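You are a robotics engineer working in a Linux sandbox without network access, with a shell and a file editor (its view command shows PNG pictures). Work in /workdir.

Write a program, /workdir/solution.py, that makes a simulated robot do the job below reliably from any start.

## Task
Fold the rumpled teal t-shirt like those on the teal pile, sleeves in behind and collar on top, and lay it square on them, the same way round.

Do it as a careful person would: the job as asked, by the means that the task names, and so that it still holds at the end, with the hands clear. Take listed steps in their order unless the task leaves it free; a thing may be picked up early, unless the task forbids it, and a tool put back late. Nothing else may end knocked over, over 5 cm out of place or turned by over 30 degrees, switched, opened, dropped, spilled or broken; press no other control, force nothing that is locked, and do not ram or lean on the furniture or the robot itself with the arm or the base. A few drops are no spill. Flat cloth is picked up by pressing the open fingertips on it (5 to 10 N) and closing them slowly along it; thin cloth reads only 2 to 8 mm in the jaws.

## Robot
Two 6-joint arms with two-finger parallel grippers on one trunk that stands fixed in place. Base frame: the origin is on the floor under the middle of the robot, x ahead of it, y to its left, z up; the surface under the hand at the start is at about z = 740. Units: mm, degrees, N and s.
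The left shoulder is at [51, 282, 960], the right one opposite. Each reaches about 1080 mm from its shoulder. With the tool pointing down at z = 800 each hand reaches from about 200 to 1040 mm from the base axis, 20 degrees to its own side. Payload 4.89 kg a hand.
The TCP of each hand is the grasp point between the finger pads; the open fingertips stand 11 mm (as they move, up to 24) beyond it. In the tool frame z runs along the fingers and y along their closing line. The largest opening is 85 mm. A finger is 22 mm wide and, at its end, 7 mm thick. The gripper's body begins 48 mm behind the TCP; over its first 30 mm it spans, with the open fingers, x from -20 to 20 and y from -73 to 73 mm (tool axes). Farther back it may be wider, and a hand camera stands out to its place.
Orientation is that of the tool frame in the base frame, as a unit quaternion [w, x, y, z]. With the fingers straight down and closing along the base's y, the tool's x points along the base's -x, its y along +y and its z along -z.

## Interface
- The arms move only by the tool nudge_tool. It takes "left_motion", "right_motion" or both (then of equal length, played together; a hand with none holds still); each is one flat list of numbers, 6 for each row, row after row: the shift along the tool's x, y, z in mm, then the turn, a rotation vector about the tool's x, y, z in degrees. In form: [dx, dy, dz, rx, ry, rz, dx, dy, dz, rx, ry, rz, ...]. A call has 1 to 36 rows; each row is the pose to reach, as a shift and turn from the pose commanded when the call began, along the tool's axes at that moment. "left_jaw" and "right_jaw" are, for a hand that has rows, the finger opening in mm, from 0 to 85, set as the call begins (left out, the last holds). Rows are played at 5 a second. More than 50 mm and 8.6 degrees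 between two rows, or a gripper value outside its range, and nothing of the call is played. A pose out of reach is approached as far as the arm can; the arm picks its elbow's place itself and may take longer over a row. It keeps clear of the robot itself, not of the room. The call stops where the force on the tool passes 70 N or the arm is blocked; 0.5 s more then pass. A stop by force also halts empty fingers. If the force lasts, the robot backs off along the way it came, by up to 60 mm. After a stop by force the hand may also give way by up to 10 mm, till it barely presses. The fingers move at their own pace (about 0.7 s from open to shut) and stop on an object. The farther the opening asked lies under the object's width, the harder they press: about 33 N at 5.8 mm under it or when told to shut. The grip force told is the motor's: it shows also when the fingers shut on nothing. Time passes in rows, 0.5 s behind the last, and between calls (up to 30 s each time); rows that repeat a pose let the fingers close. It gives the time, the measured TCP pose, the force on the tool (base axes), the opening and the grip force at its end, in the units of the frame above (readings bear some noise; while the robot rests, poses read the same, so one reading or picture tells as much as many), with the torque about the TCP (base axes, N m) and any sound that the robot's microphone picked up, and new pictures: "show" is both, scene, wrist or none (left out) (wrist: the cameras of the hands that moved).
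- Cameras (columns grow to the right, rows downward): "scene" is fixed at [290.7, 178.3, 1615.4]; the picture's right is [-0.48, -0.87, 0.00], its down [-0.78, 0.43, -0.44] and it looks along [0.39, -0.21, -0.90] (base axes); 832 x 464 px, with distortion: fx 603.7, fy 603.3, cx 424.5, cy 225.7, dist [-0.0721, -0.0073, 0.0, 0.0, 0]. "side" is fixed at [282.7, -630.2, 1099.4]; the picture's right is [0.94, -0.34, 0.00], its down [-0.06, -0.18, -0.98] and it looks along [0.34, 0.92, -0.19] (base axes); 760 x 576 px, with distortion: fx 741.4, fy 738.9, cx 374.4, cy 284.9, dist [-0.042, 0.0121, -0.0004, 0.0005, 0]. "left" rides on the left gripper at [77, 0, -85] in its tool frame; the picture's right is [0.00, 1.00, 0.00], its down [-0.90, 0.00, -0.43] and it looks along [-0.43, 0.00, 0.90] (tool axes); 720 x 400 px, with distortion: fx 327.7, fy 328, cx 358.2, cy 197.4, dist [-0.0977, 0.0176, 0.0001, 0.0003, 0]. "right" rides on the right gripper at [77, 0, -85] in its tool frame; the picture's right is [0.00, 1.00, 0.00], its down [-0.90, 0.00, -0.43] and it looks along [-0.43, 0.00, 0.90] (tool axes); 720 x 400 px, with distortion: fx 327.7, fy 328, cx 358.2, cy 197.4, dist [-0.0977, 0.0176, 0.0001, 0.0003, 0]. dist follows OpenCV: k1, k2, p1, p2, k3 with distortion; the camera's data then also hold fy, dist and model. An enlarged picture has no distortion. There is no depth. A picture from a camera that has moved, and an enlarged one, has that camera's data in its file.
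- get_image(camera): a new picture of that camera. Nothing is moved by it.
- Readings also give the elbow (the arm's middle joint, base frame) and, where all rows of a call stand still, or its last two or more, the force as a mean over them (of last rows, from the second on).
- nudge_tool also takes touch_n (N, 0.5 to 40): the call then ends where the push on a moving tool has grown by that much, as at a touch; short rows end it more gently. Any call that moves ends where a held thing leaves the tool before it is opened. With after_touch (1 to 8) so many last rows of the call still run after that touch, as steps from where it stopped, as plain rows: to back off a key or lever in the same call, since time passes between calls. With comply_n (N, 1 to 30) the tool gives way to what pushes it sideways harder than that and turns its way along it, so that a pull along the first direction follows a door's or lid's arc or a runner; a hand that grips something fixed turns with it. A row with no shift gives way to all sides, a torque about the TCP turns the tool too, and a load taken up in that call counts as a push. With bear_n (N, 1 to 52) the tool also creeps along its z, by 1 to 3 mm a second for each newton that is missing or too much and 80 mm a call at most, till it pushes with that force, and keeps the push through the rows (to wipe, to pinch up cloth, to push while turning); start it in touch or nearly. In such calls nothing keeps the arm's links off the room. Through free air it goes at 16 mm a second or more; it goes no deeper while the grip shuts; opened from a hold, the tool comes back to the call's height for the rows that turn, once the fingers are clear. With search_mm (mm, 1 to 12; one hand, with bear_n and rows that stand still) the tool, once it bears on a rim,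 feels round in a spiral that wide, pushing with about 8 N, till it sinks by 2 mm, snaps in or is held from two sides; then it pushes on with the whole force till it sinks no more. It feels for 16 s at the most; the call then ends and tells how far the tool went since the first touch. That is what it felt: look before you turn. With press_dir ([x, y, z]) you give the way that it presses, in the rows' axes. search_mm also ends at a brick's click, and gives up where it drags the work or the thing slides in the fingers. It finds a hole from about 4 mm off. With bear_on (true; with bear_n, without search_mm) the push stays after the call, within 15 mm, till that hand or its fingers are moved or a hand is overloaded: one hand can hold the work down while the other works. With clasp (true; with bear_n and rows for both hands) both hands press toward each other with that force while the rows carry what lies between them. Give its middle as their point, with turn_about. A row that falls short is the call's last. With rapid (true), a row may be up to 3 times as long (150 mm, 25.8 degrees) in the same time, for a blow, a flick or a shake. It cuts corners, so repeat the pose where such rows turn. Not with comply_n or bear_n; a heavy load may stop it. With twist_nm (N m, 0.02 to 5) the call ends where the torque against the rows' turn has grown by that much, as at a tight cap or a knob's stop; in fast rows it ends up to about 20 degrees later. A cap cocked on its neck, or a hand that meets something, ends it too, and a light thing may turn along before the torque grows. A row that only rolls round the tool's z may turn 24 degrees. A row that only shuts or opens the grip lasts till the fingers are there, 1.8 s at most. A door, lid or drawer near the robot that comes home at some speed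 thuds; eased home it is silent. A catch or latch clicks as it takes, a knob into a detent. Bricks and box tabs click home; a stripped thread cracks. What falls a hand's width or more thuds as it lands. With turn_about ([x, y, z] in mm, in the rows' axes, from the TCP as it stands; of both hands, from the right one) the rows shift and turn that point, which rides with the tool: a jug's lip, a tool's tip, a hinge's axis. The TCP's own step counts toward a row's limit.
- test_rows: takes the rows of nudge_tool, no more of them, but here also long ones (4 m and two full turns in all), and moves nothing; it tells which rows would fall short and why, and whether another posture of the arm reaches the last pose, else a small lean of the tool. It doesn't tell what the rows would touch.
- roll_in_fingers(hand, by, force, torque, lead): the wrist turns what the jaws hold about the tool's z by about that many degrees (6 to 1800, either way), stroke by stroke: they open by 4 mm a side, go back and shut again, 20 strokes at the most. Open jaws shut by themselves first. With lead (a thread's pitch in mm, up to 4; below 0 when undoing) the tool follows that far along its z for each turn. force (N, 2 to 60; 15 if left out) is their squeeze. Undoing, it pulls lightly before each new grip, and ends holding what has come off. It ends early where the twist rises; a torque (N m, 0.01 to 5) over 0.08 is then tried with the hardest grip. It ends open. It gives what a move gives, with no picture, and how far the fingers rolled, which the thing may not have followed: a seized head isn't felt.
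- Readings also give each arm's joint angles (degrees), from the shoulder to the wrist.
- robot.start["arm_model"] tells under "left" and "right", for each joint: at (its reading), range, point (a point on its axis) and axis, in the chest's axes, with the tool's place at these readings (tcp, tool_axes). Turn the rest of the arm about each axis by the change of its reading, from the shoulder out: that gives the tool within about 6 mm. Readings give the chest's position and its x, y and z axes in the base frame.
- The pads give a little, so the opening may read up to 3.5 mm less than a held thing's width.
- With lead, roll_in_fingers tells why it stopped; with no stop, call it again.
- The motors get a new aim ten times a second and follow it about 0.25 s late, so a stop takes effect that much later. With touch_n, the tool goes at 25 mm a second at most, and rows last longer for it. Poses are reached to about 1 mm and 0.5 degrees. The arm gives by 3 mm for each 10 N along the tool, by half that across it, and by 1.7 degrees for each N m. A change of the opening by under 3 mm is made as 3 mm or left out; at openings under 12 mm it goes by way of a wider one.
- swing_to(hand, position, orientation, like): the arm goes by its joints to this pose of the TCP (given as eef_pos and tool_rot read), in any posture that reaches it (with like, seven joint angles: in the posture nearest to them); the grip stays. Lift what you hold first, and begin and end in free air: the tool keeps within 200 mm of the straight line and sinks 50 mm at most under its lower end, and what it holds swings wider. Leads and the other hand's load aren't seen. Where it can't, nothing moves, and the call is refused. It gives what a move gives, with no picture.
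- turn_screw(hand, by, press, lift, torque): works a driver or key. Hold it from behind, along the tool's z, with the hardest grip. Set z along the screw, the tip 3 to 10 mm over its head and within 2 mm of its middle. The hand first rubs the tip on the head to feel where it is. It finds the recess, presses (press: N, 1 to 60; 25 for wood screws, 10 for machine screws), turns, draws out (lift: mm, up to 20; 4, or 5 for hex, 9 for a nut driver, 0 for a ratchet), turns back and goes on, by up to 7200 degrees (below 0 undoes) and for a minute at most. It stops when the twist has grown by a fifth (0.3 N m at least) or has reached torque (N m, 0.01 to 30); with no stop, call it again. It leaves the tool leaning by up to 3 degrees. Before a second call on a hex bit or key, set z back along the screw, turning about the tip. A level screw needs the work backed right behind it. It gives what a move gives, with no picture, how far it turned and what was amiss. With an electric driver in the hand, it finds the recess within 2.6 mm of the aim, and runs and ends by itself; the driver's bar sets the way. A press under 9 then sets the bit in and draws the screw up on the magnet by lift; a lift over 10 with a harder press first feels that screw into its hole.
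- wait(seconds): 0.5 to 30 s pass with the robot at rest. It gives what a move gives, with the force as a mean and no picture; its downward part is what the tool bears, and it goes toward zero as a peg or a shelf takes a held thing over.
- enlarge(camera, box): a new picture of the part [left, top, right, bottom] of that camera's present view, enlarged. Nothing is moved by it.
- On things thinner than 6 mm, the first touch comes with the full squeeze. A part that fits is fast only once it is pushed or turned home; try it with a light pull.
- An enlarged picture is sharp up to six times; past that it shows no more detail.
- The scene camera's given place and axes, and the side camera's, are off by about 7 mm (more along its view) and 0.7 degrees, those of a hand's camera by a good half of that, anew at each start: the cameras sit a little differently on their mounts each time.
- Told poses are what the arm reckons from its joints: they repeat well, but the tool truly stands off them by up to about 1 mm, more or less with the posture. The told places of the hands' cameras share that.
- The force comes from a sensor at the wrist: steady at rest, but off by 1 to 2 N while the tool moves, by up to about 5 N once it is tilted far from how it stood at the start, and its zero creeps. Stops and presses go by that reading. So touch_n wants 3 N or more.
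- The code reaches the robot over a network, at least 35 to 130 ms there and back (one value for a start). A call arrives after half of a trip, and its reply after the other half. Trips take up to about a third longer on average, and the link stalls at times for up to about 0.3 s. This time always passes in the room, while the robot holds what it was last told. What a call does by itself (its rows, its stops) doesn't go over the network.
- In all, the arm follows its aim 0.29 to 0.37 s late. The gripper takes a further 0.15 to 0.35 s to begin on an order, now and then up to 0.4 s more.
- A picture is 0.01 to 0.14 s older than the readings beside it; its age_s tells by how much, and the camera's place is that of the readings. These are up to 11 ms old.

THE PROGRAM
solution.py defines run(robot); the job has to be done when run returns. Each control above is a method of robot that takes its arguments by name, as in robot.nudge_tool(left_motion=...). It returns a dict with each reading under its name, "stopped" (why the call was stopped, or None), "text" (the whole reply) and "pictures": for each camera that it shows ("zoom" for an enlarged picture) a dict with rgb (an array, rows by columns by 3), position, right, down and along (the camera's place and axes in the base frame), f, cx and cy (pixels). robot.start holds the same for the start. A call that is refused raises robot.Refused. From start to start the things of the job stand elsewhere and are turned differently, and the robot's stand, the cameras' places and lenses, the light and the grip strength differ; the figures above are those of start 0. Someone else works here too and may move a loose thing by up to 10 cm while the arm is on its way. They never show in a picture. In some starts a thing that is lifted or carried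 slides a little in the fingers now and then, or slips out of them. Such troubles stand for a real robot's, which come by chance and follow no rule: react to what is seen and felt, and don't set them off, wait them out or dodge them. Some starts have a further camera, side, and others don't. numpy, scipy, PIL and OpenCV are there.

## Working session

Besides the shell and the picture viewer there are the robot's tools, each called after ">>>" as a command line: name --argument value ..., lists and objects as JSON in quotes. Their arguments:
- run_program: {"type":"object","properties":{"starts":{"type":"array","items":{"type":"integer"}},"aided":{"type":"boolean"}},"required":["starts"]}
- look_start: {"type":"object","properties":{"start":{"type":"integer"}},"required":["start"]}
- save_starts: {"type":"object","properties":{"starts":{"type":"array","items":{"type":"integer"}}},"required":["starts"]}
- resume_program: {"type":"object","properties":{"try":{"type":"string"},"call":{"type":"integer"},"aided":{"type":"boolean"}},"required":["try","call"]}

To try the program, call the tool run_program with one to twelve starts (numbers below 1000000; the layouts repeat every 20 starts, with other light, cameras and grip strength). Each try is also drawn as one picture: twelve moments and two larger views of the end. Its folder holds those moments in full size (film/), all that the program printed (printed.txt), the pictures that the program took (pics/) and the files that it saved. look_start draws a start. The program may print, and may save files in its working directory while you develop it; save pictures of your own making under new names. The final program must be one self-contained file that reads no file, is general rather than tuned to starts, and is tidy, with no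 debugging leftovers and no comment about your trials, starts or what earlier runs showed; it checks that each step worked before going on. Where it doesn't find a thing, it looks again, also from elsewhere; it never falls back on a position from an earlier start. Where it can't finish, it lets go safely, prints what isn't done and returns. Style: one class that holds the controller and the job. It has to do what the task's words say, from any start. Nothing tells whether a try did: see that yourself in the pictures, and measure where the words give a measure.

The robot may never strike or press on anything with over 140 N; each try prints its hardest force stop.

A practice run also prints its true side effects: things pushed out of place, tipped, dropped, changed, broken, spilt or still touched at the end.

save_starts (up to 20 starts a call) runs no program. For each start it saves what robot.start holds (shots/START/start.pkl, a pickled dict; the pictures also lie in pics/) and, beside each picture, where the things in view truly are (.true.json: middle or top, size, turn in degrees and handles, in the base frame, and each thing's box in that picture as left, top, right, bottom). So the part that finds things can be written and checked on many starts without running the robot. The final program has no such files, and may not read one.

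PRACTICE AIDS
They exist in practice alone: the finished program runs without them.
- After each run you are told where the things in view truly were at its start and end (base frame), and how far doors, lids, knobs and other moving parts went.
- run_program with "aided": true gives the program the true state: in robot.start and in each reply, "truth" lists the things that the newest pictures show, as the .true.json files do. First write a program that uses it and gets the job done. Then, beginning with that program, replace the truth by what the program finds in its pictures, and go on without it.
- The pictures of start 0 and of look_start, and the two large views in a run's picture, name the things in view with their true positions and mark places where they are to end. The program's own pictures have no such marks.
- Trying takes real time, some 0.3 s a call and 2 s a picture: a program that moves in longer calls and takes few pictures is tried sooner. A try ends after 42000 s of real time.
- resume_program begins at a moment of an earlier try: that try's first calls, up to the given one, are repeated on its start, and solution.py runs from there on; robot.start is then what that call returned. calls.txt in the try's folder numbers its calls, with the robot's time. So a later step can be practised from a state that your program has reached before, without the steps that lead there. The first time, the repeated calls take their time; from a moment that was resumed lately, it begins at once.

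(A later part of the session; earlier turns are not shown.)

```bash
cd /workdir; cp dev/core_b9a.py dev/core.py; sed -n 1,420p dev/core.py
```

```text
"""Folds a rumpled t-shirt like those on a pile and lays it on them.

The hands go from corner to corner of the shirt, stretching it and laying it out, until
its shoulders lie flat. It is folded in half by the shoulders, lifted along one side fold
and laid on the pile so that both sides turn in behind.

Places on the table are complex numbers, x + iy in the base frame, and headings are
unit complex numbers. Heights count from the table top. A hand's stop is a tuple
(place, height, facing, lean): its camera looks along facing, its jaws close across
that, and its fingers lean from the plumb line toward lean by abs(lean) degrees.
"""
import cv2
import numpy as np
from scipy import ndimage
from scipy.spatial.transform import Rotation

HANDS = ('left', 'right')
SIDE = {'left': 1, 'right': -1}
OTHER = {'left': 'right', 'right': 'left'}

# The arms.
ROW_TIME = 0.2
TOOL_LENGTH, WRIST_OFFSET, WRIST_LINK = 242, 134, 100
STRETCH_LIMIT = 792
REACH, GRIP_REACH = 1055, 1000
ROLL_LIMIT = 160
FINGERS_DOWN = Rotation.from_euler('y', 180, degrees=True)
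PINCH_FORCE = 8
GIVE = 0.3                      # mm for each newton along the tool

# The pictures.
PIXEL = 2                       # mm, in views from above
CAMERA = (77, 0, -85)           # in the tool frame
FINGER_ROW = 234                # the fingers fill a hand's picture below this row
VIEW_MIDDLE = 13                # degrees from the tool's axis to the middle of the rest

# The shirt; its shoulder line is given as (across, along) from the print's lettering.
SHOULDER_LINE = ((0, 226), (78, 245), (120, 235), (160, 224), (200, 210))
SHOULDER_GRIP = (120, 196)      # least and greatest distance from the middle line
COLLAR = (205, 262)             # least and greatest distance from the lettering
SPREAD_COLLAR = 224             # one that is nearer is rolled under
GRIP_TO_COLLAR, GRIP_TO_HEM = 55, 616
HEM_HOLD = 376                  # from the lettering to where a pinch still takes in the hem
FOLDED_HEM_HOLD = 155           # the same at most, with the hem folded up behind the chest
FOUR_PLIES = 5.5                # in the jaws, at least
HEM_SPAN = 515                  # grips that lie nearer together may be those of the hem
PATS = ((70, -100), (-130, -100), (-130, 100))  # along the pile and away from the free table
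BULGES = (15, 15, 24, 15)       # of a neat outline at the fold, a side, the collar, a side
OPENING = 40
HEAP_INSET, INSET, HEM_INSET = 11, 18, 24       # from a corner's tip to its grip

# The ways on which one hand trails the shirt, as (distance along the heading, height),
# the second for a shirt that hangs short, and about where its other end then lies.
TRAIL, LOW_TRAIL, TAIL = ((-620, 830), (0, 480)), ((-560, 560), (0, 170)), -470
# The ways on which two hands lay it out, from where its lower end comes to lie.
LAY = ((-70, 560), (250, 280), (360, 150))
LONG_LAY = ((-70, 720), (50, 630), (320, 330), (400, 150))

WORK_DEPTH = 410                # the work stays this near the pile's middle, along its heading
PINCH_ROOM = 70                 # free table round a hand that reaches down
CAMERA_ROOM = 60                # and so much more on the side of its camera
WRIST_ROOM = 220                # between two grips, for hands that lean alike
SIDE_REACH = 1070               # from a shoulder, for a hand that leans across the pile
EASY_SHORTFALL = 20             # a pile that is farther out of reach is drawn nearer
LONG_SLIDE = 200                # and past this, little room is left beside it
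LAST_ATTEMPT, LAST_STEP = 490, 650      # s


def unit(vector):
    return np.exp(1j * np.angle(vector))


def turn(degrees):
    return np.exp(1j * np.radians(degrees))


def tool_axes(yaw, lean):
    """The orientation of a hand that is turned by yaw degrees and then leant."""
    return (Rotation.from_rotvec(np.stack([lean.imag, -lean.real, 0 * yaw], -1), degrees=True)
            * Rotation.from_rotvec(np.stack([0 * yaw, 0 * yaw, yaw], -1), degrees=True) * FINGERS_DOWN)


def toward(direction, wanted):
    """A direction or its opposite, whichever lies nearer to the one wanted."""
    return direction if (wanted / direction).real >= 0 else -direction


def rectangle(back, front, half_width):
    """Points round a rectangle that lies along the real axis."""
    return np.array([along + 1j * across for along in np.linspace(back, front, 4)
                     for across in np.linspace(-half_width, half_width, 4)])


def begun_at(way, start):
    """A way of (along, height) that begins at a start farther on, and keeps its slope and end."""
    ends = sorted((way[0][0], way[-1][0]))
    return [(np.clip(along + start - way[0][0], *ends), height) for along, height in way]


def grid(origin, heading, half_length, half_width):
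    """The places of a view's pixels; its rows follow each other along the heading."""
    along = np.arange(-half_length, half_length + 1, PIXEL)
    across = np.arange(-half_width, half_width + 1, PIXEL)
    return origin + heading * (along[:, None] + 1j * across)


def disc(diameter):
    size = 2 * int(diameter / PIXEL / 2) + 1
    return cv2.getStructuringElement(cv2.MORPH_ELLIPSE, (size, size))


def morph(mask, operation, diameter):
    return cv2.morphologyEx(mask.astype(np.uint8), operation, disc(diameter)) > 0


def patches(mask, least_area):
    """The connected parts of a mask, the largest first."""
    labels, _ = ndimage.label(mask)
    areas = np.bincount(labels.ravel())[1:] * PIXEL ** 2
    return [labels == index + 1 for index in np.argsort(-areas) if areas[index] >= least_area]


class ShirtFolder:
    """The controller of both arms, and the job."""

    def __init__(self, robot):
        self.robot = robot
        self.reading = robot.start
        self.shoulder = {hand: complex(*robot.start['arm_model'][hand]['point'][0][:2]) for hand in HANDS}
        self.shoulder_z = robot.start['chest position'][2]
        self.table = 740.0
        self.floor_plan = grid(700, 1, 600, 1100)
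        self.clearance = None
        self.work_side = None
        self.work_middle = 0j
        self.eye = None
        self.eye_error = 0
        self.pile = None
        self.pile_home = None
        self.pile_heading = None
        self.pile_length = None
        self.pile_width = None
        self.pile_top = 40.0
        self.pile_print = None
        self.stamp = None
        self.shirt = None
        self.collar = max(COLLAR)
        self.grips = []
        self.crosswise = False
        self.setbacks = 0

    @property
    def away(self):
        """The direction across the pile, away from the free table."""
        return -1j * self.work_side * self.pile_heading

    # ------------------------------------------------------------------ arms

    def stop_of(self, hand):
        """The stop at which a hand stands."""
        x, y, z = self.reading[hand + '_eef_pos']
        axes = self.axes_of(hand)
        fingers = axes.apply([0, 0, 1])
        lean = np.degrees(np.arccos(np.clip(-fingers[2], -1, 1))) * unit(complex(*fingers[:2]))
        upright = Rotation.from_rotvec([-lean.imag, lean.real, 0], degrees=True) * axes
        return complex(x, y), z - self.table, complex(*upright.apply([-1, 0, 0])[:2]), lean

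    def axes_of(self, hand):
        return Rotation.from_quat(np.roll(self.reading[hand + '_tool_rot'], -1))

    def stretch(self, hand, place, height, lean):
        """How far from its shoulder the forearm has to end."""
        tilt = np.radians(abs(lean))
        level, down = np.sin(tilt) * unit(lean), np.cos(tilt)
        wrist = place - TOOL_LENGTH * level - self.shoulder[hand]
        rise = self.table + height + TOOL_LENGTH * down - self.shoulder_z
        out = np.sqrt(np.maximum(abs(wrist) ** 2 - WRIST_OFFSET ** 2, 1))
        ahead = (level / unit(wrist / (out - 1j * SIDE[hand] * WRIST_OFFSET))).real
        link = WRIST_LINK / np.hypot(ahead, down)
        return np.hypot(out - link * down, rise - link * ahead)

    def outward(self, hand, place):
        return unit(place - self.shoulder[hand])

    def trace(self, hand, stops, at):
        """Positions and orientations along stops; the hand leans outward where it must."""
        keys = []
        for place, height, facing, lean in stops:
            outward = self.outward(hand, place)
            roll = np.clip(np.angle(facing / outward, deg=True), -ROLL_LIMIT, ROLL_LIMIT)
            keys.append((place, height, np.angle(outward, deg=True) + roll, lean))
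        place, height, yaw, lean = (np.interp(at, np.arange(len(keys)), column) for column in zip(*keys))
        leans = lean[:, None] + np.arange(100) * self.outward(hand, place)[:, None]
        stretch = self.stretch(hand, place[:, None], height[:, None], leans)
        lean = leans[np.arange(len(at)), np.maximum(stretch, STRETCH_LIMIT).argmin(1)]
        return np.c_[place.real, place.imag, self.table + height], tool_axes(yaw, lean)

    def rows_to(self, hand, positions, axes):
        undo = self.axes_of(hand).inv()
        return np.c_[undo.apply(positions - self.reading[hand + '_eef_pos']), (undo * axes).as_rotvec(degrees=True)]

    def send(self, rows, jaws=None, **options):
        """Plays rows. A lost grip or a blocked arm is a RuntimeError."""
        for hand, motion in rows.items():
            options[hand + '_motion'] = np.round(motion, 2).ravel().tolist()
        for hand, opening in (jaws or {}).items():
            options[hand + '_jaw'] = opening
        try:
            self.reading = self.robot.nudge_tool(**options)
        except self.robot.Refused as refusal:
            raise RuntimeError(refusal) from refusal
        if self.reading['stopped'] and 'touch_n' not in options:
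            raise RuntimeError(self.reading['stopped'])
        return {hand: dict(picture, rgb=picture['rgb'][:FINGER_ROW])
                for hand, picture in (self.reading.get('pictures') or {}).items()}

    def move(self, *stages, speed=550, ramp=0.0, rest=0, **options):
        """Takes the hands through stages, each a dict of stops, and returns any pictures."""
        stops = {hand: [self.stop_of(hand)] for hand in HANDS if any(hand in stage for stage in stages)}
        for stage in stages:
            for hand, way in stops.items():
                way.append(stage.get(hand, way[-1]))
        fine = np.linspace(0, len(stages), 16 * len(stages) + 1)
        seconds = np.full(len(fine) - 1, 1e-4)
        for hand, way in stops.items():
            positions, axes = self.trace(hand, way, fine)
            turned = np.degrees((axes[:-1].inv() * axes[1:]).magnitude())
            seconds = np.max([seconds, np.linalg.norm(np.diff(positions, axis=0), axis=1) / speed, turned / 90], 0)
        clock = np.r_[0, np.cumsum(seconds)]
        pace = np.ones(int(np.ceil(clock[-1] / ROW_TIME)))
        pace = np.convolve(pace, np.ones(1 + round(ramp / ROW_TIME)))
        at = np.interp(np.cumsum(np.r_[pace, np.zeros(rest)]) / pace.sum() * clock[-1], clock, fine)
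        while len(at):
            aims = {hand: self.trace(hand, way, at[:36]) for hand, way in stops.items()}
            pictures = self.send({hand: self.rows_to(hand, *aim) for hand, aim in aims.items()}, rapid=True, **options)
            # A row that falls short ends the call; the way goes on from there if little is missing.
            missing = np.max([np.linalg.norm(aim[0] - self.reading[hand + '_eef_pos'], axis=1) for hand, aim in aims.items()], 0)
            if self.reading['stopped'] or missing.min() > 35:
                break
            at = at[len(missing) if missing[-1] < missing.min() + 5 else missing.argmin() + 1:]
        for hand, way in stops.items():
            place, height = self.stop_of(hand)[:2]
            if np.hypot(abs(place - way[-1][0]), height - way[-1][1]) > 35:
                raise RuntimeError(f'the {hand} hand fell short')
        return pictures

    def shift(self, shifts, stay=0, **options):
        """Shifts hands by (across the table, up) from where they were told to be."""
        rows = {}
        for hand, (level, up) in shifts.items():
            row = np.r_[self.axes_of(hand).inv().apply([level.real, level.imag, up]), 0, 0, 0]
            rows[hand] = [row] * (1 + stay)
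        return self.send(rows, **options)

    def push(self, hand):
        return self.reading[hand + '_contact_force'][2]

    def parking(self, hand):
        aside = max(360, SIDE[hand] * self.work_middle.imag + 400)
        return complex(390, SIDE[hand] * aside), 420, 1, 0

    def nearer_hand(self, place):
        return min(HANDS, key=lambda hand: abs(place - self.shoulder[hand]))

    def feel_height(self, place, guess):
        """The height of a surface, by a light touch of the shut fingers."""
        hand = self.nearer_hand(place)
        facing = self.outward(hand, place)
        self.move({hand: (place, 200, facing, 0), OTHER[hand]: self.parking(OTHER[hand])},
                  {hand: (place, guess + 65, facing, 0)}, jaws={hand: 0})
        down = self.axes_of(hand).inv().apply([0, 0, -2.4])
        self.send({hand: [np.r_[down * step, 0, 0, 0] for step in range(1, 37)]}, touch_n=4)
        if not self.reading['stopped']:
            raise RuntimeError('no surface was felt where one was seen')
        _, height, _, lean = self.stop_of(hand)
        self.move({hand: (place, 200, facing, 0)})
        return height - self.tip_depth(0, lean)

    @staticmethod
    def tip_depth(opening, lean):
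        """How far the fingertips end below the grasp point."""
        tilt = np.radians(abs(lean))
        return np.interp(opening, (20, 40, 60, 85), (24, 22.6, 18.8, 11)) * np.cos(tilt) + 11 * np.sin(tilt)

    def pinch_stop(self, hand, place, facing, opening, level):
        """The stop with both fingertips on a level, which leans only about their line."""
        outward = self.outward(hand, place)
        for facing in (facing, unit(toward(facing, outward) + outward), outward):
            leans = np.arange(0, 36, 2) * toward(facing, outward)
            fits = self.stretch(hand, place, level + 25, leans) < STRETCH_LIMIT - 4
            if fits.any():
                lean = leans[fits.argmax()]
                return place, level + self.tip_depth(opening, lean), facing, lean
        raise RuntimeError('the shirt lies out of reach')

    def pinch(self, grips, opening=OPENING, level=0):
        """Presses open fingertips on the cloth at each (place, facing) and shuts them."""
        stops = {hand: self.pinch_stop(hand, *grip, opening, level) for hand, grip in grips.items()}
        self.move({hand: (place, height + 70, facing, lean) for hand, (place, height, facing, lean) in stops.items()},
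                  jaws=dict.fromkeys(stops, opening))
        unloaded = {hand: self.push(hand) for hand in stops}
        self.move(stops, speed=200, ramp=0.2)
        for _ in range(3):
            missing = {hand: PINCH_FORCE - (self.push(hand) - unloaded[hand]) for hand in stops}
            shifts = {hand: (0, -GIVE * lack) for hand, lack in missing.items() if not -8 < lack < 3.5}
            if not shifts:
                break
            self.shift(shifts)
        shifts = dict.fromkeys(stops, (0, 0))
        if len(stops) == 2:
            # Jaws that shut along the line between the hands would stretch the cloth.
            for hand, (place, _, facing, _) in stops.items():
                inward = unit(stops[OTHER[hand]][0] - place)
                if abs((inward / facing).imag) > 0.7:
                    shifts[hand] = (inward * opening * 0.3, 0)
        self.shift(shifts, stay=int(any(level for level, _ in shifts.values())), jaws=dict.fromkeys(stops, 0))
        self.grips = [hand for hand in self.grips if hand not in stops] + list(stops)

    def holders(self):
        """The hands that hold cloth, the older grip first."""
        return [hand for hand in self.grips if self.reading[hand + '_grip_width'] > 0.3]

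    def check_grip(self, *hands):
        for hand in hands:
            if hand not in self.holders():
                raise RuntimeError(f'the {hand} hand holds no cloth')

    def release(self, *hands, opening=45):
        """Opens the jaws and draws the fingers back along their own length."""
        self.grips = [hand for hand in self.grips if hand not in hands]
        self.send({hand: [[0] * 6, [0, 0, -25, 0, 0, 0], [0, 0, -70, 0, 0, 0]] for hand in hands},
                  jaws=dict.fromkeys(hands, opening))

    def hoist(self, goal, via=0.5):
        """Stages that lift two hands to their goal, turning the line between them."""
        start = {hand: self.stop_of(hand) for hand in HANDS}
        middles, spans, angles = [], [], []
        for stops in (start, goal):
            line = stops['left'][0] - stops['right'][0]
            middles.append(stops['right'][0] + line / 2)
            spans.append(np.hypot(abs(line), stops['left'][1] - stops['right'][1]))
            angles.append(np.angle(line / 1j, deg=True))
        stages = []
        for part in np.linspace(0, 1, 9)[1:]:
            risen = min(1, part / via * (2 - part / via)) if part < via else 1
            moved = part ** 2 * (3 - 2 * part)
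            middle, span, angle = (pair[0] + (pair[1] - pair[0]) * moved for pair in (middles, spans, angles))
            heights = {hand: start[hand][1] + (goal[hand][1] - start[hand][1]) * risen for hand in HANDS}
            half = np.sqrt(span ** 2 - (heights['left'] - heights['right']) ** 2) / 2
            stage = {}
            for hand in HANDS:
                rolls = [np.angle(stops[hand][2] / self.outward(hand, stops[hand][0]), deg=True) for stops in (start, goal)]
                place = middle + SIDE[hand] * half * 1j * turn(angle)
                facing = self.outward(hand, place) * turn(rolls[0] + (rolls[1] - rolls[0]) * moved)
                stage[hand] = (place, heights[hand], facing, start[hand][3] + (goal[hand][3] - start[hand][3]) * moved)
            stages.append(stage)
        return [*map(self.drawn_in, stages[:-1]), goal]

    def drawn_in(self, stage):
        """A stage of two hands, shifted toward the robot till both can reach it."""
        farther = max(HANDS, key=lambda hand: self.distance(hand, *stage[hand][:2]))
        excess = max(self.distance(farther, *stage[farther][:2]) - REACH, 0)
        back = 1.15 * excess * self.outward(farther, stage[farther][0])
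        return {hand: (place - back, *rest) for hand, (place, *rest) in stage.items()}

    def held_span(self):
        return np.linalg.norm(np.subtract(self.reading['left_eef_pos'], self.reading['right_eef_pos']))

    def tension(self):
        """How hard the cloth draws the hands together."""
        line = np.subtract(self.reading['left_eef_pos'], self.reading['right_eef_pos']) / self.held_span()
        return np.subtract(self.reading['right_contact_force'], self.reading['left_contact_force']) @ line / 2

    def distance(self, hand, place, height):
        return np.hypot(abs(place - self.shoulder[hand]), self.table + height - self.shoulder_z)

    def overreach(self, hand, place, height):
        """By how much a place is too far for a hand, or too near the robot."""
        radius = abs(place - self.shoulder[hand])
        far = self.distance(hand, place, height) - 1010 if height else radius - 890
        return np.max([far, 330 - np.minimum(radius, place.real), self.overshoot(place)], 0)

    def overshoot(self, place):
        """By how much a hand at a place would be too far back on the table."""
        return np.maximum(((place - self.pile) / self.pile_heading).real + 40 - WORK_DEPTH, 0)

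    # ---------------------------------------------------------------- seeing

    def vantage(self, hand, target, height, facing=None):
        """The stop from which a hand's camera, at that height, sees a target most steeply."""
        outward = self.outward(hand, target)
        facing = outward if facing is None else facing
        for lean in np.arange(0, 43, 3) * outward:
            axes = tool_axes(np.angle(facing, deg=True), lean)
            sight = axes.apply([-np.tan(np.radians(VIEW_MIDDLE)), 0, 1])
            x, y, above = sight * height / sight[2] - axes.apply(CAMERA)
            stop = target + complex(x, y), above, facing, lean
            if self.stretch(hand, stop[0], above, lean) < STRETCH_LIMIT:
                break
        return stop

    def look(self, target, facing=None, height=620):
        """A picture from above, by the hand nearest the pile, with both hands empty."""
        stop = self.vantage(self.eye, target, height, facing)
        self.move({self.eye: stop, OTHER[self.eye]: self.parking(OTHER[self.eye])}, rest=2)
        picture = self.robot.get_image(camera=self.eye)['pictures'][self.eye]
        error = self.eye_error * stop[2]
        position = np.subtract(picture['position'], [error.real, error.imag, 0])
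        return [dict(picture, position=position, rgb=picture['rgb'][:FINGER_ROW])]

    def top_view(self, pictures, places, height):
        """The colours at places of a level plane, from the steepest picture; black if unseen."""
        view = np.zeros(places.shape + (3,), np.float32)
        steepest = np.zeros(places.shape, np.float32)
        for picture in pictures:
            rays = (np.dstack([places.real, places.imag, np.full(places.shape, self.table + height)])
                    - picture['position']).astype(np.float32)
            depth = np.maximum(rays @ np.float32(picture['along']), 1)
            x, y = rays @ np.float32(picture['right']) / depth, rays @ np.float32(picture['down']) / depth
            square = np.minimum(x * x + y * y, 3)
```

```bash
cd /workdir; sed -n 420,800p dev/core.py
```

```text
            square = np.minimum(x * x + y * y, 3)
            lens = 1 + picture['dist'][0] * square + picture['dist'][1] * square ** 2
            column = picture['f'] * x * lens + picture['cx']
            row = picture['fy'] * y * lens + picture['cy']
            steepness = -rays[..., 2] / np.linalg.norm(rays, axis=2)
            rows, columns, _ = picture['rgb'].shape
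            better = (column > 1) & (column < columns - 2) & (row > 1) & (row < rows - 2) & (steepness > steepest)
            colours = cv2.GaussianBlur(picture['rgb'], (0, 0), 0.7)
            view[better] = cv2.remap(colours, np.float32(column), np.float32(row), cv2.INTER_LINEAR)[better]
            steepest[better] = steepness[better]
        return view

    @staticmethod
    def cloth_and_ink(view):
        """Where a view shows teal cloth, and how strongly that is printed on."""
        red, green, blue = np.moveaxis(view + 4, 2, 0)
        teal = morph((green ** 2 > 1.33 * red * blue) & (blue > 1.2 * red) & (blue < 1.3 * green), cv2.MORPH_OPEN, 4)
        if not teal.any():
            return teal, np.zeros(teal.shape, np.float32)
        cloth = morph(teal, cv2.MORPH_CLOSE, 16)
        holes = ndimage.binary_fill_holes(cloth) & ~cloth
        cloth |= holes & ~morph(morph(holes, cv2.MORPH_OPEN, 28), cv2.MORPH_DILATE, 12)
        ink = (red - np.median(red[teal] / green[teal]) * green) / np.median(green[teal])
        return cloth, np.float32(np.clip((ink - 0.15) / 0.4, 0, 1) * morph(cloth, cv2.MORPH_ERODE, 12))

    def off_pile(self, places):
        """How far places lie outside the pile."""
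        local = (places - self.pile) / self.pile_heading
        return np.maximum(abs(local.real) - self.pile_length / 2, abs(local.imag) - self.pile_width / 2)

    def see_shirt(self, pictures, places):
        """The masks of the loose shirt, of its print, and of places where it could lie unseen."""
        view = self.top_view(pictures, places, 4)
        cloth, ink = self.cloth_and_ink(view)
        hidden = (self.off_pile(places) < 15) | ~view.any(2)
        found = patches(morph(cloth & ~hidden, cv2.MORPH_OPEN, 8), 1500)
        shirt = found[0] if found else np.zeros_like(cloth)
        return shirt, ink * shirt, hidden

    @staticmethod
    def box(points):
        """Middle, direction, length and width of the least rectangle round points."""
        middle, sides, angle = cv2.minAreaRect(np.float32(np.c_[points.real, points.imag]))
        return complex(*middle), turn(angle if sides[0] > sides[1] else angle + 90), max(sides), min(sides)

    def measure_pile(self, near):
        """Notes the pile's place, size and heading, and the print on it."""
        for _ in range(2):
            pictures = self.look(near, self.pile_heading)
            places = grid(near, 1, 330, 330)
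            cloth, ink = self.cloth_and_ink(self.top_view(pictures, places, self.pile_top - 10))
            found = patches(morph(cloth, cv2.MORPH_OPEN, 8), 40000)
            if not found:
                raise RuntimeError('the pile is not where it was seen')
            cloth = min(found, key=lambda patch: abs(places[patch].mean() - near))
            middle, heading, length, width = self.box(places[cloth])
            settled, near = abs(middle - near) < 20, middle
            if settled:
                break
        # The print's lines of text lie square to the heading, and its logo toward the collar.
        printed = (ink > 0.3) & cloth
        marks, weights = places[printed] - middle, ink[printed]

        def profile(direction):
            counts = np.histogram((marks / direction).real, np.arange(-200, 201), weights=weights)[0]
            return ndimage.gaussian_filter1d(counts, 1.5)

        heading = max(heading * turn(np.arange(-6, 6.1, 0.25)), key=lambda direction: (profile(direction) ** 2).sum())
        text = ndimage.gaussian_filter1d(profile(heading), 8).argmax() - 200
        if sum(np.percentile((marks / heading).real, (2, 98))) < 2 * text:
            heading, text = -heading, -text
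        local = marks / heading
        across = np.percentile(local.imag[abs(local.real - text) < 15], (1, 99)).mean()
        places = grid(middle + heading * complex(text, across), heading, 140, 140)
        stamp = self.cloth_and_ink(self.top_view(pictures, places, self.pile_top))[1]
        self.stamp = stamp * (abs(grid(-40, 1, 140, 140)) < 125)
        self.pile, self.pile_heading, self.pile_print = middle, heading, complex(text, across)
        self.pile_length, self.pile_width = length, width

    def see_pile(self, facing, spread=30):
        """Where the pile lies going by the print on top, its heading, and how well that matches."""
        places = grid(self.pile + self.pile_heading * self.pile_print, self.pile_heading, 200, 200)
        ink = self.cloth_and_ink(self.top_view(self.look(self.pile, facing), places, self.pile_top))[1]
        lettering, heading, score = self.match_print(places, ink, spread)
        return lettering - heading * self.pile_print, heading, score

    def find_pile_again(self):
        """Follows the pile if it has been moved."""
        for facing in (self.pile_heading, self.away):
            middle, heading, score = self.see_pile(facing)
            if score > 0.6:
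                self.pile, self.pile_heading = middle, heading
                return
        raise RuntimeError('the top of the pile is not seen')

    def match_print(self, places, ink, spread=30):
        """Place and heading of the print's lettering in a view, and how well it matches."""
        ink = cv2.GaussianBlur(ink, (0, 0), 1.3)
        stamp = cv2.GaussianBlur(np.float32(self.stamp), (0, 0), 1.3)
        half = len(stamp) // 2
        padded = np.pad(ink, half)

        def match(angle):
            turned = cv2.warpAffine(stamp, cv2.getRotationMatrix2D((half, half), angle, 1), stamp.shape)
            overlap = cv2.matchTemplate(padded, turned, cv2.TM_CCORR)
            row, column = np.unravel_index(overlap.argmax(), overlap.shape)
            seen = padded[row:row + len(stamp), column:column + len(stamp)]
            return overlap.max() / (np.linalg.norm(turned) * np.linalg.norm(seen) + 1e-6), angle, places[row, column]

        angle = max(map(match, np.arange(-spread, spread + 1, 3.0)))[1]
        score, angle, place = max(map(match, angle + np.arange(-2, 2.1, 0.5)))
        return place, unit(places[1, 0] - places[0, 0]) * turn(angle), score

    def outline(self, pictures, places):
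        """The shirt's points, and how blunt it is at each: the share of cloth round the point."""
        cloth, ink, hidden = self.see_shirt(pictures, places)
        around = np.float32(disc(80))
        share = cv2.filter2D(np.float32(cloth | morph(hidden, cv2.MORPH_DILATE, 8)), -1, around / around.sum())
        printed = cv2.filter2D(ink, -1, around) * PIXEL ** 2 > 60
        return places[cloth], (share + 0.2 * printed)[cloth]

    def find_corner(self, picture, near):
        """The sharpest corner of the shirt's outline near a place, and the way into the cloth."""
        points, bluntness = self.outline([picture], grid(near, 1, 160, 160))
        cost = bluntness + 0.05 * (abs(points - near) / 60) ** 4
        if cost.min(initial=1) > 0.7:
            raise RuntimeError('no corner shows')
        tip = points[cost.argmin()]
        return tip, unit(points[abs(points - tip) < 55].mean() - tip)

    def view_end(self, hand, near, direction, facing):
        """The shirt's points in a view round a place, and its corner that lies farthest in a
        direction; with no shirt in view, the view's opposite rim stands for that corner."""
        pictures = self.move({hand: self.vantage(hand, near, 580, facing)}, rest=1, show='wrist', jaws={hand: OPENING})
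        points, bluntness = self.outline([pictures[hand]], grid(near, direction, 400, 440))
        cost = bluntness - ((points - near) / direction).real / 300
        return points, points[cost.argmin()] if len(points) else near - 250 * direction

    def see_end(self, hand, near, direction):
        """Like view_end, from views that follow the shirt's end till it lies well inside."""
        for _ in range(3):
            points, tip = self.view_end(hand, near, direction, -direction)
            beyond = ((tip - near) / direction).real
            if -150 < beyond < 160:
                return points, tip
            near += beyond * direction
        raise RuntimeError('the end of the shirt is not seen')

    @staticmethod
    def find_hem(points, mark, direction):
        """Each hand's corner, if points end beyond a mark in a broad, straight edge."""
        corners = [points[(points / (direction * turn(angle))).real.argmax()] for angle in (45, -45)]
        edge = corners[1] - corners[0]
        bulge = ((points - corners[0]) / unit(edge)).imag.max()
        if 330 < abs(edge) < 560 and bulge < 40 and all(((corner - mark) / direction).real > 0 for corner in corners):
            return dict(zip(HANDS, sorted(corners, key=lambda corner: -corner.imag)))
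        return None

    def measure_shirt(self, near, heading, facing):
        """The shirt's points, and the frame of its lettering if the print lies flat on top."""
        places = grid(near, heading, 300, 400)
        cloth, ink, _ = self.see_shirt(self.look(near, toward(facing, self.outward(self.eye, near))), places)
        if not cloth.any():
            raise RuntimeError('the shirt is not where it was laid')
        *frame, score = self.match_print(places, ink)
        return places[cloth], frame if score > 0.6 else None

    def lies_face_down(self, chest):
        """Whether the fixed camera shows plain cloth where the print should lie."""
        picture = self.robot.get_image(camera='scene')['pictures']['scene']
        cloth, ink = self.cloth_and_ink(self.top_view([picture], grid(chest, 1, 160, 160), 4))
        return cloth.mean() > 0.5 and ink.sum() * PIXEL ** 2 < 1000

    # ------------------------------------------------------------- the table

    def scan(self):
        """Pictures of the table, and the masks of the shirt and of the pile in the floor plan."""
        start = {hand: self.stop_of(hand)[0] for hand in HANDS}
        places = self.floor_plan
        pictures = []
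        for aside in (0, 35):
            facings = {hand: turn(aside * SIDE[hand]) for hand in HANDS}
            for ahead, lean in ((300, 0), (500, 20), (560, 38)):
                stage = {hand: (complex(min(ahead, place.real), place.imag), 600, facings[hand], lean * facings[hand])
                         for hand, place in start.items()}
                pictures += self.move(stage, rest=2, show='wrist').values()
            cloth = self.cloth_and_ink(self.top_view(pictures, places, 10))[0]
            found = patches(morph(cloth, cv2.MORPH_OPEN, 30), 20000)[:2]
            if len(found) == 2:
                return pictures, *sorted(found, key=lambda patch: patch.sum() / np.prod(self.box(places[patch])[2:]))
        raise RuntimeError('the shirt and the pile were not both found')

    def survey(self):
        """Finds the pile, the shirt and the free part of the table."""
        places = self.floor_plan
        pictures, heap, pile = self.scan()
        shirt = places[heap].mean()
        self.eye = self.nearer_hand(places[pile].mean())
        self.measure_pile(places[pile].mean())
        self.map_table(pictures, heap)
        if max(self.overreach(hand, self.work_middle, 0) for hand in HANDS) > 150:
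            raise RuntimeError('the free table is not within reach of both hands')
        bare = (self.clearance > 60) & ~morph(heap, cv2.MORPH_DILATE, 200)
        self.table += self.feel_height(places[bare][abs(places[bare] - shirt).argmin()], 0)
        self.pile_top = self.feel_height(self.pile - 100 * self.pile_heading, self.pile_top + 20)
        self.adjust_eye()
        self.shirt = shirt

    def adjust_eye(self):
        """Finds how far the camera's pictures lie off, from two views of the pile's print."""
        self.measure_pile(self.pile)
        middle, heading, score = self.see_pile(self.away, spread=3)
        if score > 0.7:
            shift = middle - self.pile + (heading - self.pile_heading) * self.pile_print
            error = shift / (self.away - self.pile_heading)
            self.eye_error += error
            self.pile -= error * self.pile_heading

    def map_table(self, pictures, heap):
        """Notes how far each place lies inside the bare table beside the pile."""
        places = self.floor_plan
        contours = []
        for picture in pictures:
            colour = np.log(cv2.GaussianBlur(np.float32(picture['rgb']), (0, 0), 1.2) + 20)
            contours.append(dict(picture, rgb=1 - cv2.morphologyEx(colour, cv2.MORPH_GRADIENT, np.ones((3, 3)))))
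        bare = self.top_view(contours, places, 0).min(2) > 0.93
        brightness = self.top_view(pictures, places, 0).mean(2)
        bare &= brightness > 0.45 * np.median(brightness[bare & morph(heap, cv2.MORPH_DILATE, 200)])
        local = (places - self.pile) / self.pile_heading
        self.work_side = 1 if local[heap].mean().imag > 0 else -1
        beside = (local.real < WORK_DEPTH) & (local.imag * self.work_side > self.pile_width / 2)
        free = morph((bare | morph(heap, cv2.MORPH_DILATE, 70)) & beside, cv2.MORPH_OPEN, 150)
        free = ndimage.binary_fill_holes(max(patches(free, 0), key=lambda patch: (patch & heap).sum()))
        self.clearance = PIXEL * (ndimage.distance_transform_edt(free) - ndimage.distance_transform_edt(~free))
        self.work_middle = places[self.clearance > 0.9 * self.clearance.max()].mean()

    def room(self, places):
        """How far places lie inside the free table."""
        cells = (places - self.floor_plan[0, 0]) / PIXEL
        return ndimage.map_coordinates(self.clearance, [cells.real, cells.imag], order=0, cval=-200)

    def plan(self, cloth, reaches, angles, slide=0):
        """Origin and heading, at one of the angles to the pile's, at which points of cloth lie
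        on free table, clear of the pile and its slide, and the hands reach their (hand, point,
        height); height 0 stands for a pinch."""
        origins = self.floor_plan[::8, ::8][self.clearance[::8, ::8] > -40]
        best = (np.inf,)
        for angle in angles:
            heading = self.pile_heading * turn(angle)
            places = origins[:, None] + heading * cloth
            room = self.room(places)
            cost = (np.maximum(30 - room, 0) ** 2).mean(1) * 4 - np.minimum(room.min(1), 100)
            cost += 3 * np.maximum(15 - self.off_pile(places + slide * self.away).min(1), 0) ** 2
            cost += 3 * abs(angle - np.mean(angles)) + 0.3 * abs(origins)
            for hand, point, height in reaches:
                cost += self.overreach(hand, origins + heading * point, height) ** 2
                if not height:
                    cost += np.maximum(PINCH_ROOM - self.room(origins + heading * point), 0) ** 2
            best = min(best, (cost.min(), angle, cost.argmin()))
        return origins[best[2]], self.pile_heading * turn(best[1])

    def abreast(self, origin, heading, way, span, sense=1):
        """Stages that take two hands along a way, side by side and within their reach; with
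        a sense of -1 the left hand is on the right of the way."""
        facing = heading * sense
        stages = []
        for along, height, *lean in way:
            places = {hand: origin + heading * along + 0.5j * SIDE[hand] * facing * span for hand in HANDS}
            back = max(map(self.overshoot, places.values())) * self.pile_heading
            stages.append(self.drawn_in({hand: (place - back, height, facing, sum(lean) * heading) for hand, place in places.items()}))
        return stages

    # ------------------------------------------------------------- spreading

    def take_corners(self, tips, first_inset=INSET):
        """Has each hand look closely at its corner and pinch it, till the grips hold."""
        for inset in (first_inset, first_inset + 8, 35):
            pictures = self.move({hand: self.vantage(hand, tip, 340) for hand, tip in tips.items()},
                                 rest=1, show='wrist', jaws=dict.fromkeys(tips, OPENING))
            grips = {}
            for hand in tips:
                tips[hand], inward = self.find_corner(pictures[hand], tips[hand])
                outward = self.outward(hand, tips[hand])
                far = self.overreach(hand, tips[hand], 0) > 30
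                grips[hand] = (tips[hand] + inset * inward, outward if far else toward(inward, outward - 1j * SIDE[hand]))
            self.pinch(grips)
            tips = {hand: tip for hand, tip in tips.items() if hand not in self.holders()}
            if not tips:
                return
            self.release(*tips)
        raise RuntimeError('a corner was not gripped')

    def take_heap(self):
        """With empty hands, takes the corner that sticks out most from the shirt."""
        places = grid(self.work_middle, 1, 560, 600)
        for near in (self.shirt, self.work_middle + 180 * self.pile_heading, self.work_middle - 180 * self.pile_heading):
            points, bluntness = self.outline(self.look(near), places)
            if len(points) and abs(points.mean() - near) > 60:
                points, bluntness = self.outline(self.look(points.mean()), places)
            if len(points):
                break
        else:
            return self.take_from_pile()
        self.shirt = points.mean()
        distance = np.min([abs(points - shoulder) for shoulder in self.shoulder.values()], 0)
        awkward = (distance > GRIP_REACH) | (self.room(points) < -15)
        return self.take_first(points[(bluntness + 0.2 * awkward).argmin()])

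    def take_first(self, tip):
        """With empty hands, takes a corner; after a setback the other hand has its turn."""
        hands = [hand for hand in (self.eye, OTHER[self.eye]) if abs(tip - self.shoulder[hand]) < GRIP_REACH]
        hand = hands[self.setbacks % len(hands)] if hands else self.nearer_hand(tip)
        self.move({OTHER[hand]: self.parking(OTHER[hand])})
        self.take_corners({hand: tip}, HEAP_INSET)

    def take_from_pile(self):
        """Takes hold of the shirt that lies on the pile, by a shoulder."""
        place = self.pile + self.pile_heading * (self.pile_length / 2 - 45) - 85 * self.away
        self.move({self.eye: (place, 200, self.pile_heading, 0), OTHER[self.eye]: self.parking(OTHER[self.eye])})
        self.pinch({self.eye: (place, self.pile_heading)}, level=self.pile_top + 6)
        self.check_grip(self.eye)

    def take_second(self, hand, tip):
        """Takes a corner with the free hand; the other gives it room, or lets go."""
        anchor = OTHER[hand]
        place, height, facing, _ = self.stop_of(anchor)
        aside = max(120 - SIDE[anchor] * (place - tip).imag, 0)
        place += 1j * SIDE[anchor] * aside
        if aside > 130 or abs(place - tip) < 250:
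            self.release(anchor)
            self.move({anchor: self.parking(anchor)})
        elif aside:
            self.move({anchor: (place, height + aside, facing, 0)})
        self.take_corners({hand: tip})

    def trail(self, hand):
        """Trails the shirt over the table from one hand; returns the corner at its other end."""
        free = OTHER[hand]
        reaches = [(hand, *stop) for stop in TRAIL] + [(free, TAIL, 0)]
        origin, heading = self.plan(rectangle(TAIL - 70, -10, 90), reaches, SIDE[hand] * np.arange(5, 86, 10))
        self.shirt = origin + heading * TAIL / 2
        near = origin + heading * TAIL
        for trail in (TRAIL, LOW_TRAIL):
            place, height, facing, _ = self.stop_of(hand)
            way = [{hand: (origin + heading * along, height, 1, 0)} for along, height in trail]
            self.move({hand: (place, max(height, 300), facing, 0), free: self.parking(free)}, way[0], ramp=0.4, rest=2)
            self.check_grip(hand)
            self.move(way[1], speed=380, ramp=0.2)
            tip = self.view_end(free, near, -heading, toward(1j * heading, self.outward(free, near)))[1]
            if abs(tip - origin) > 260:
                break
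        return tip

    def take_tail(self):
        """With one hand holding, takes the shirt's other end."""
        hand, = self.holders()
        self.take_second(OTHER[hand], self.trail(hand))
        self.crosswise = True

    def unfold(self, on_pile):
        """Takes a true corner of a folded shirt: the one that trails behind another grip."""
        if on_pile:
            self.take_from_pile()
        else:
            self.take_heap()
        hand, = self.holders()
        tip = self.trail(hand)
        place, _, facing, _ = self.stop_of(hand)
        self.move({hand: (place, 130, facing, 0)})
        self.release(hand)
        self.setbacks = 0
        self.take_first(tip)

    def pull_taut(self, stage_at, step):
        """Lifts the shirt with both hands and draws them apart; returns the taut span."""
        span = self.held_span() - 25
        self.move(*self.hoist(stage_at(span)), speed=450, ramp=0.4, rest=1)
        slack = self.tension()
        while span < 780:
            self.check_grip(*HANDS)
            span += step
```

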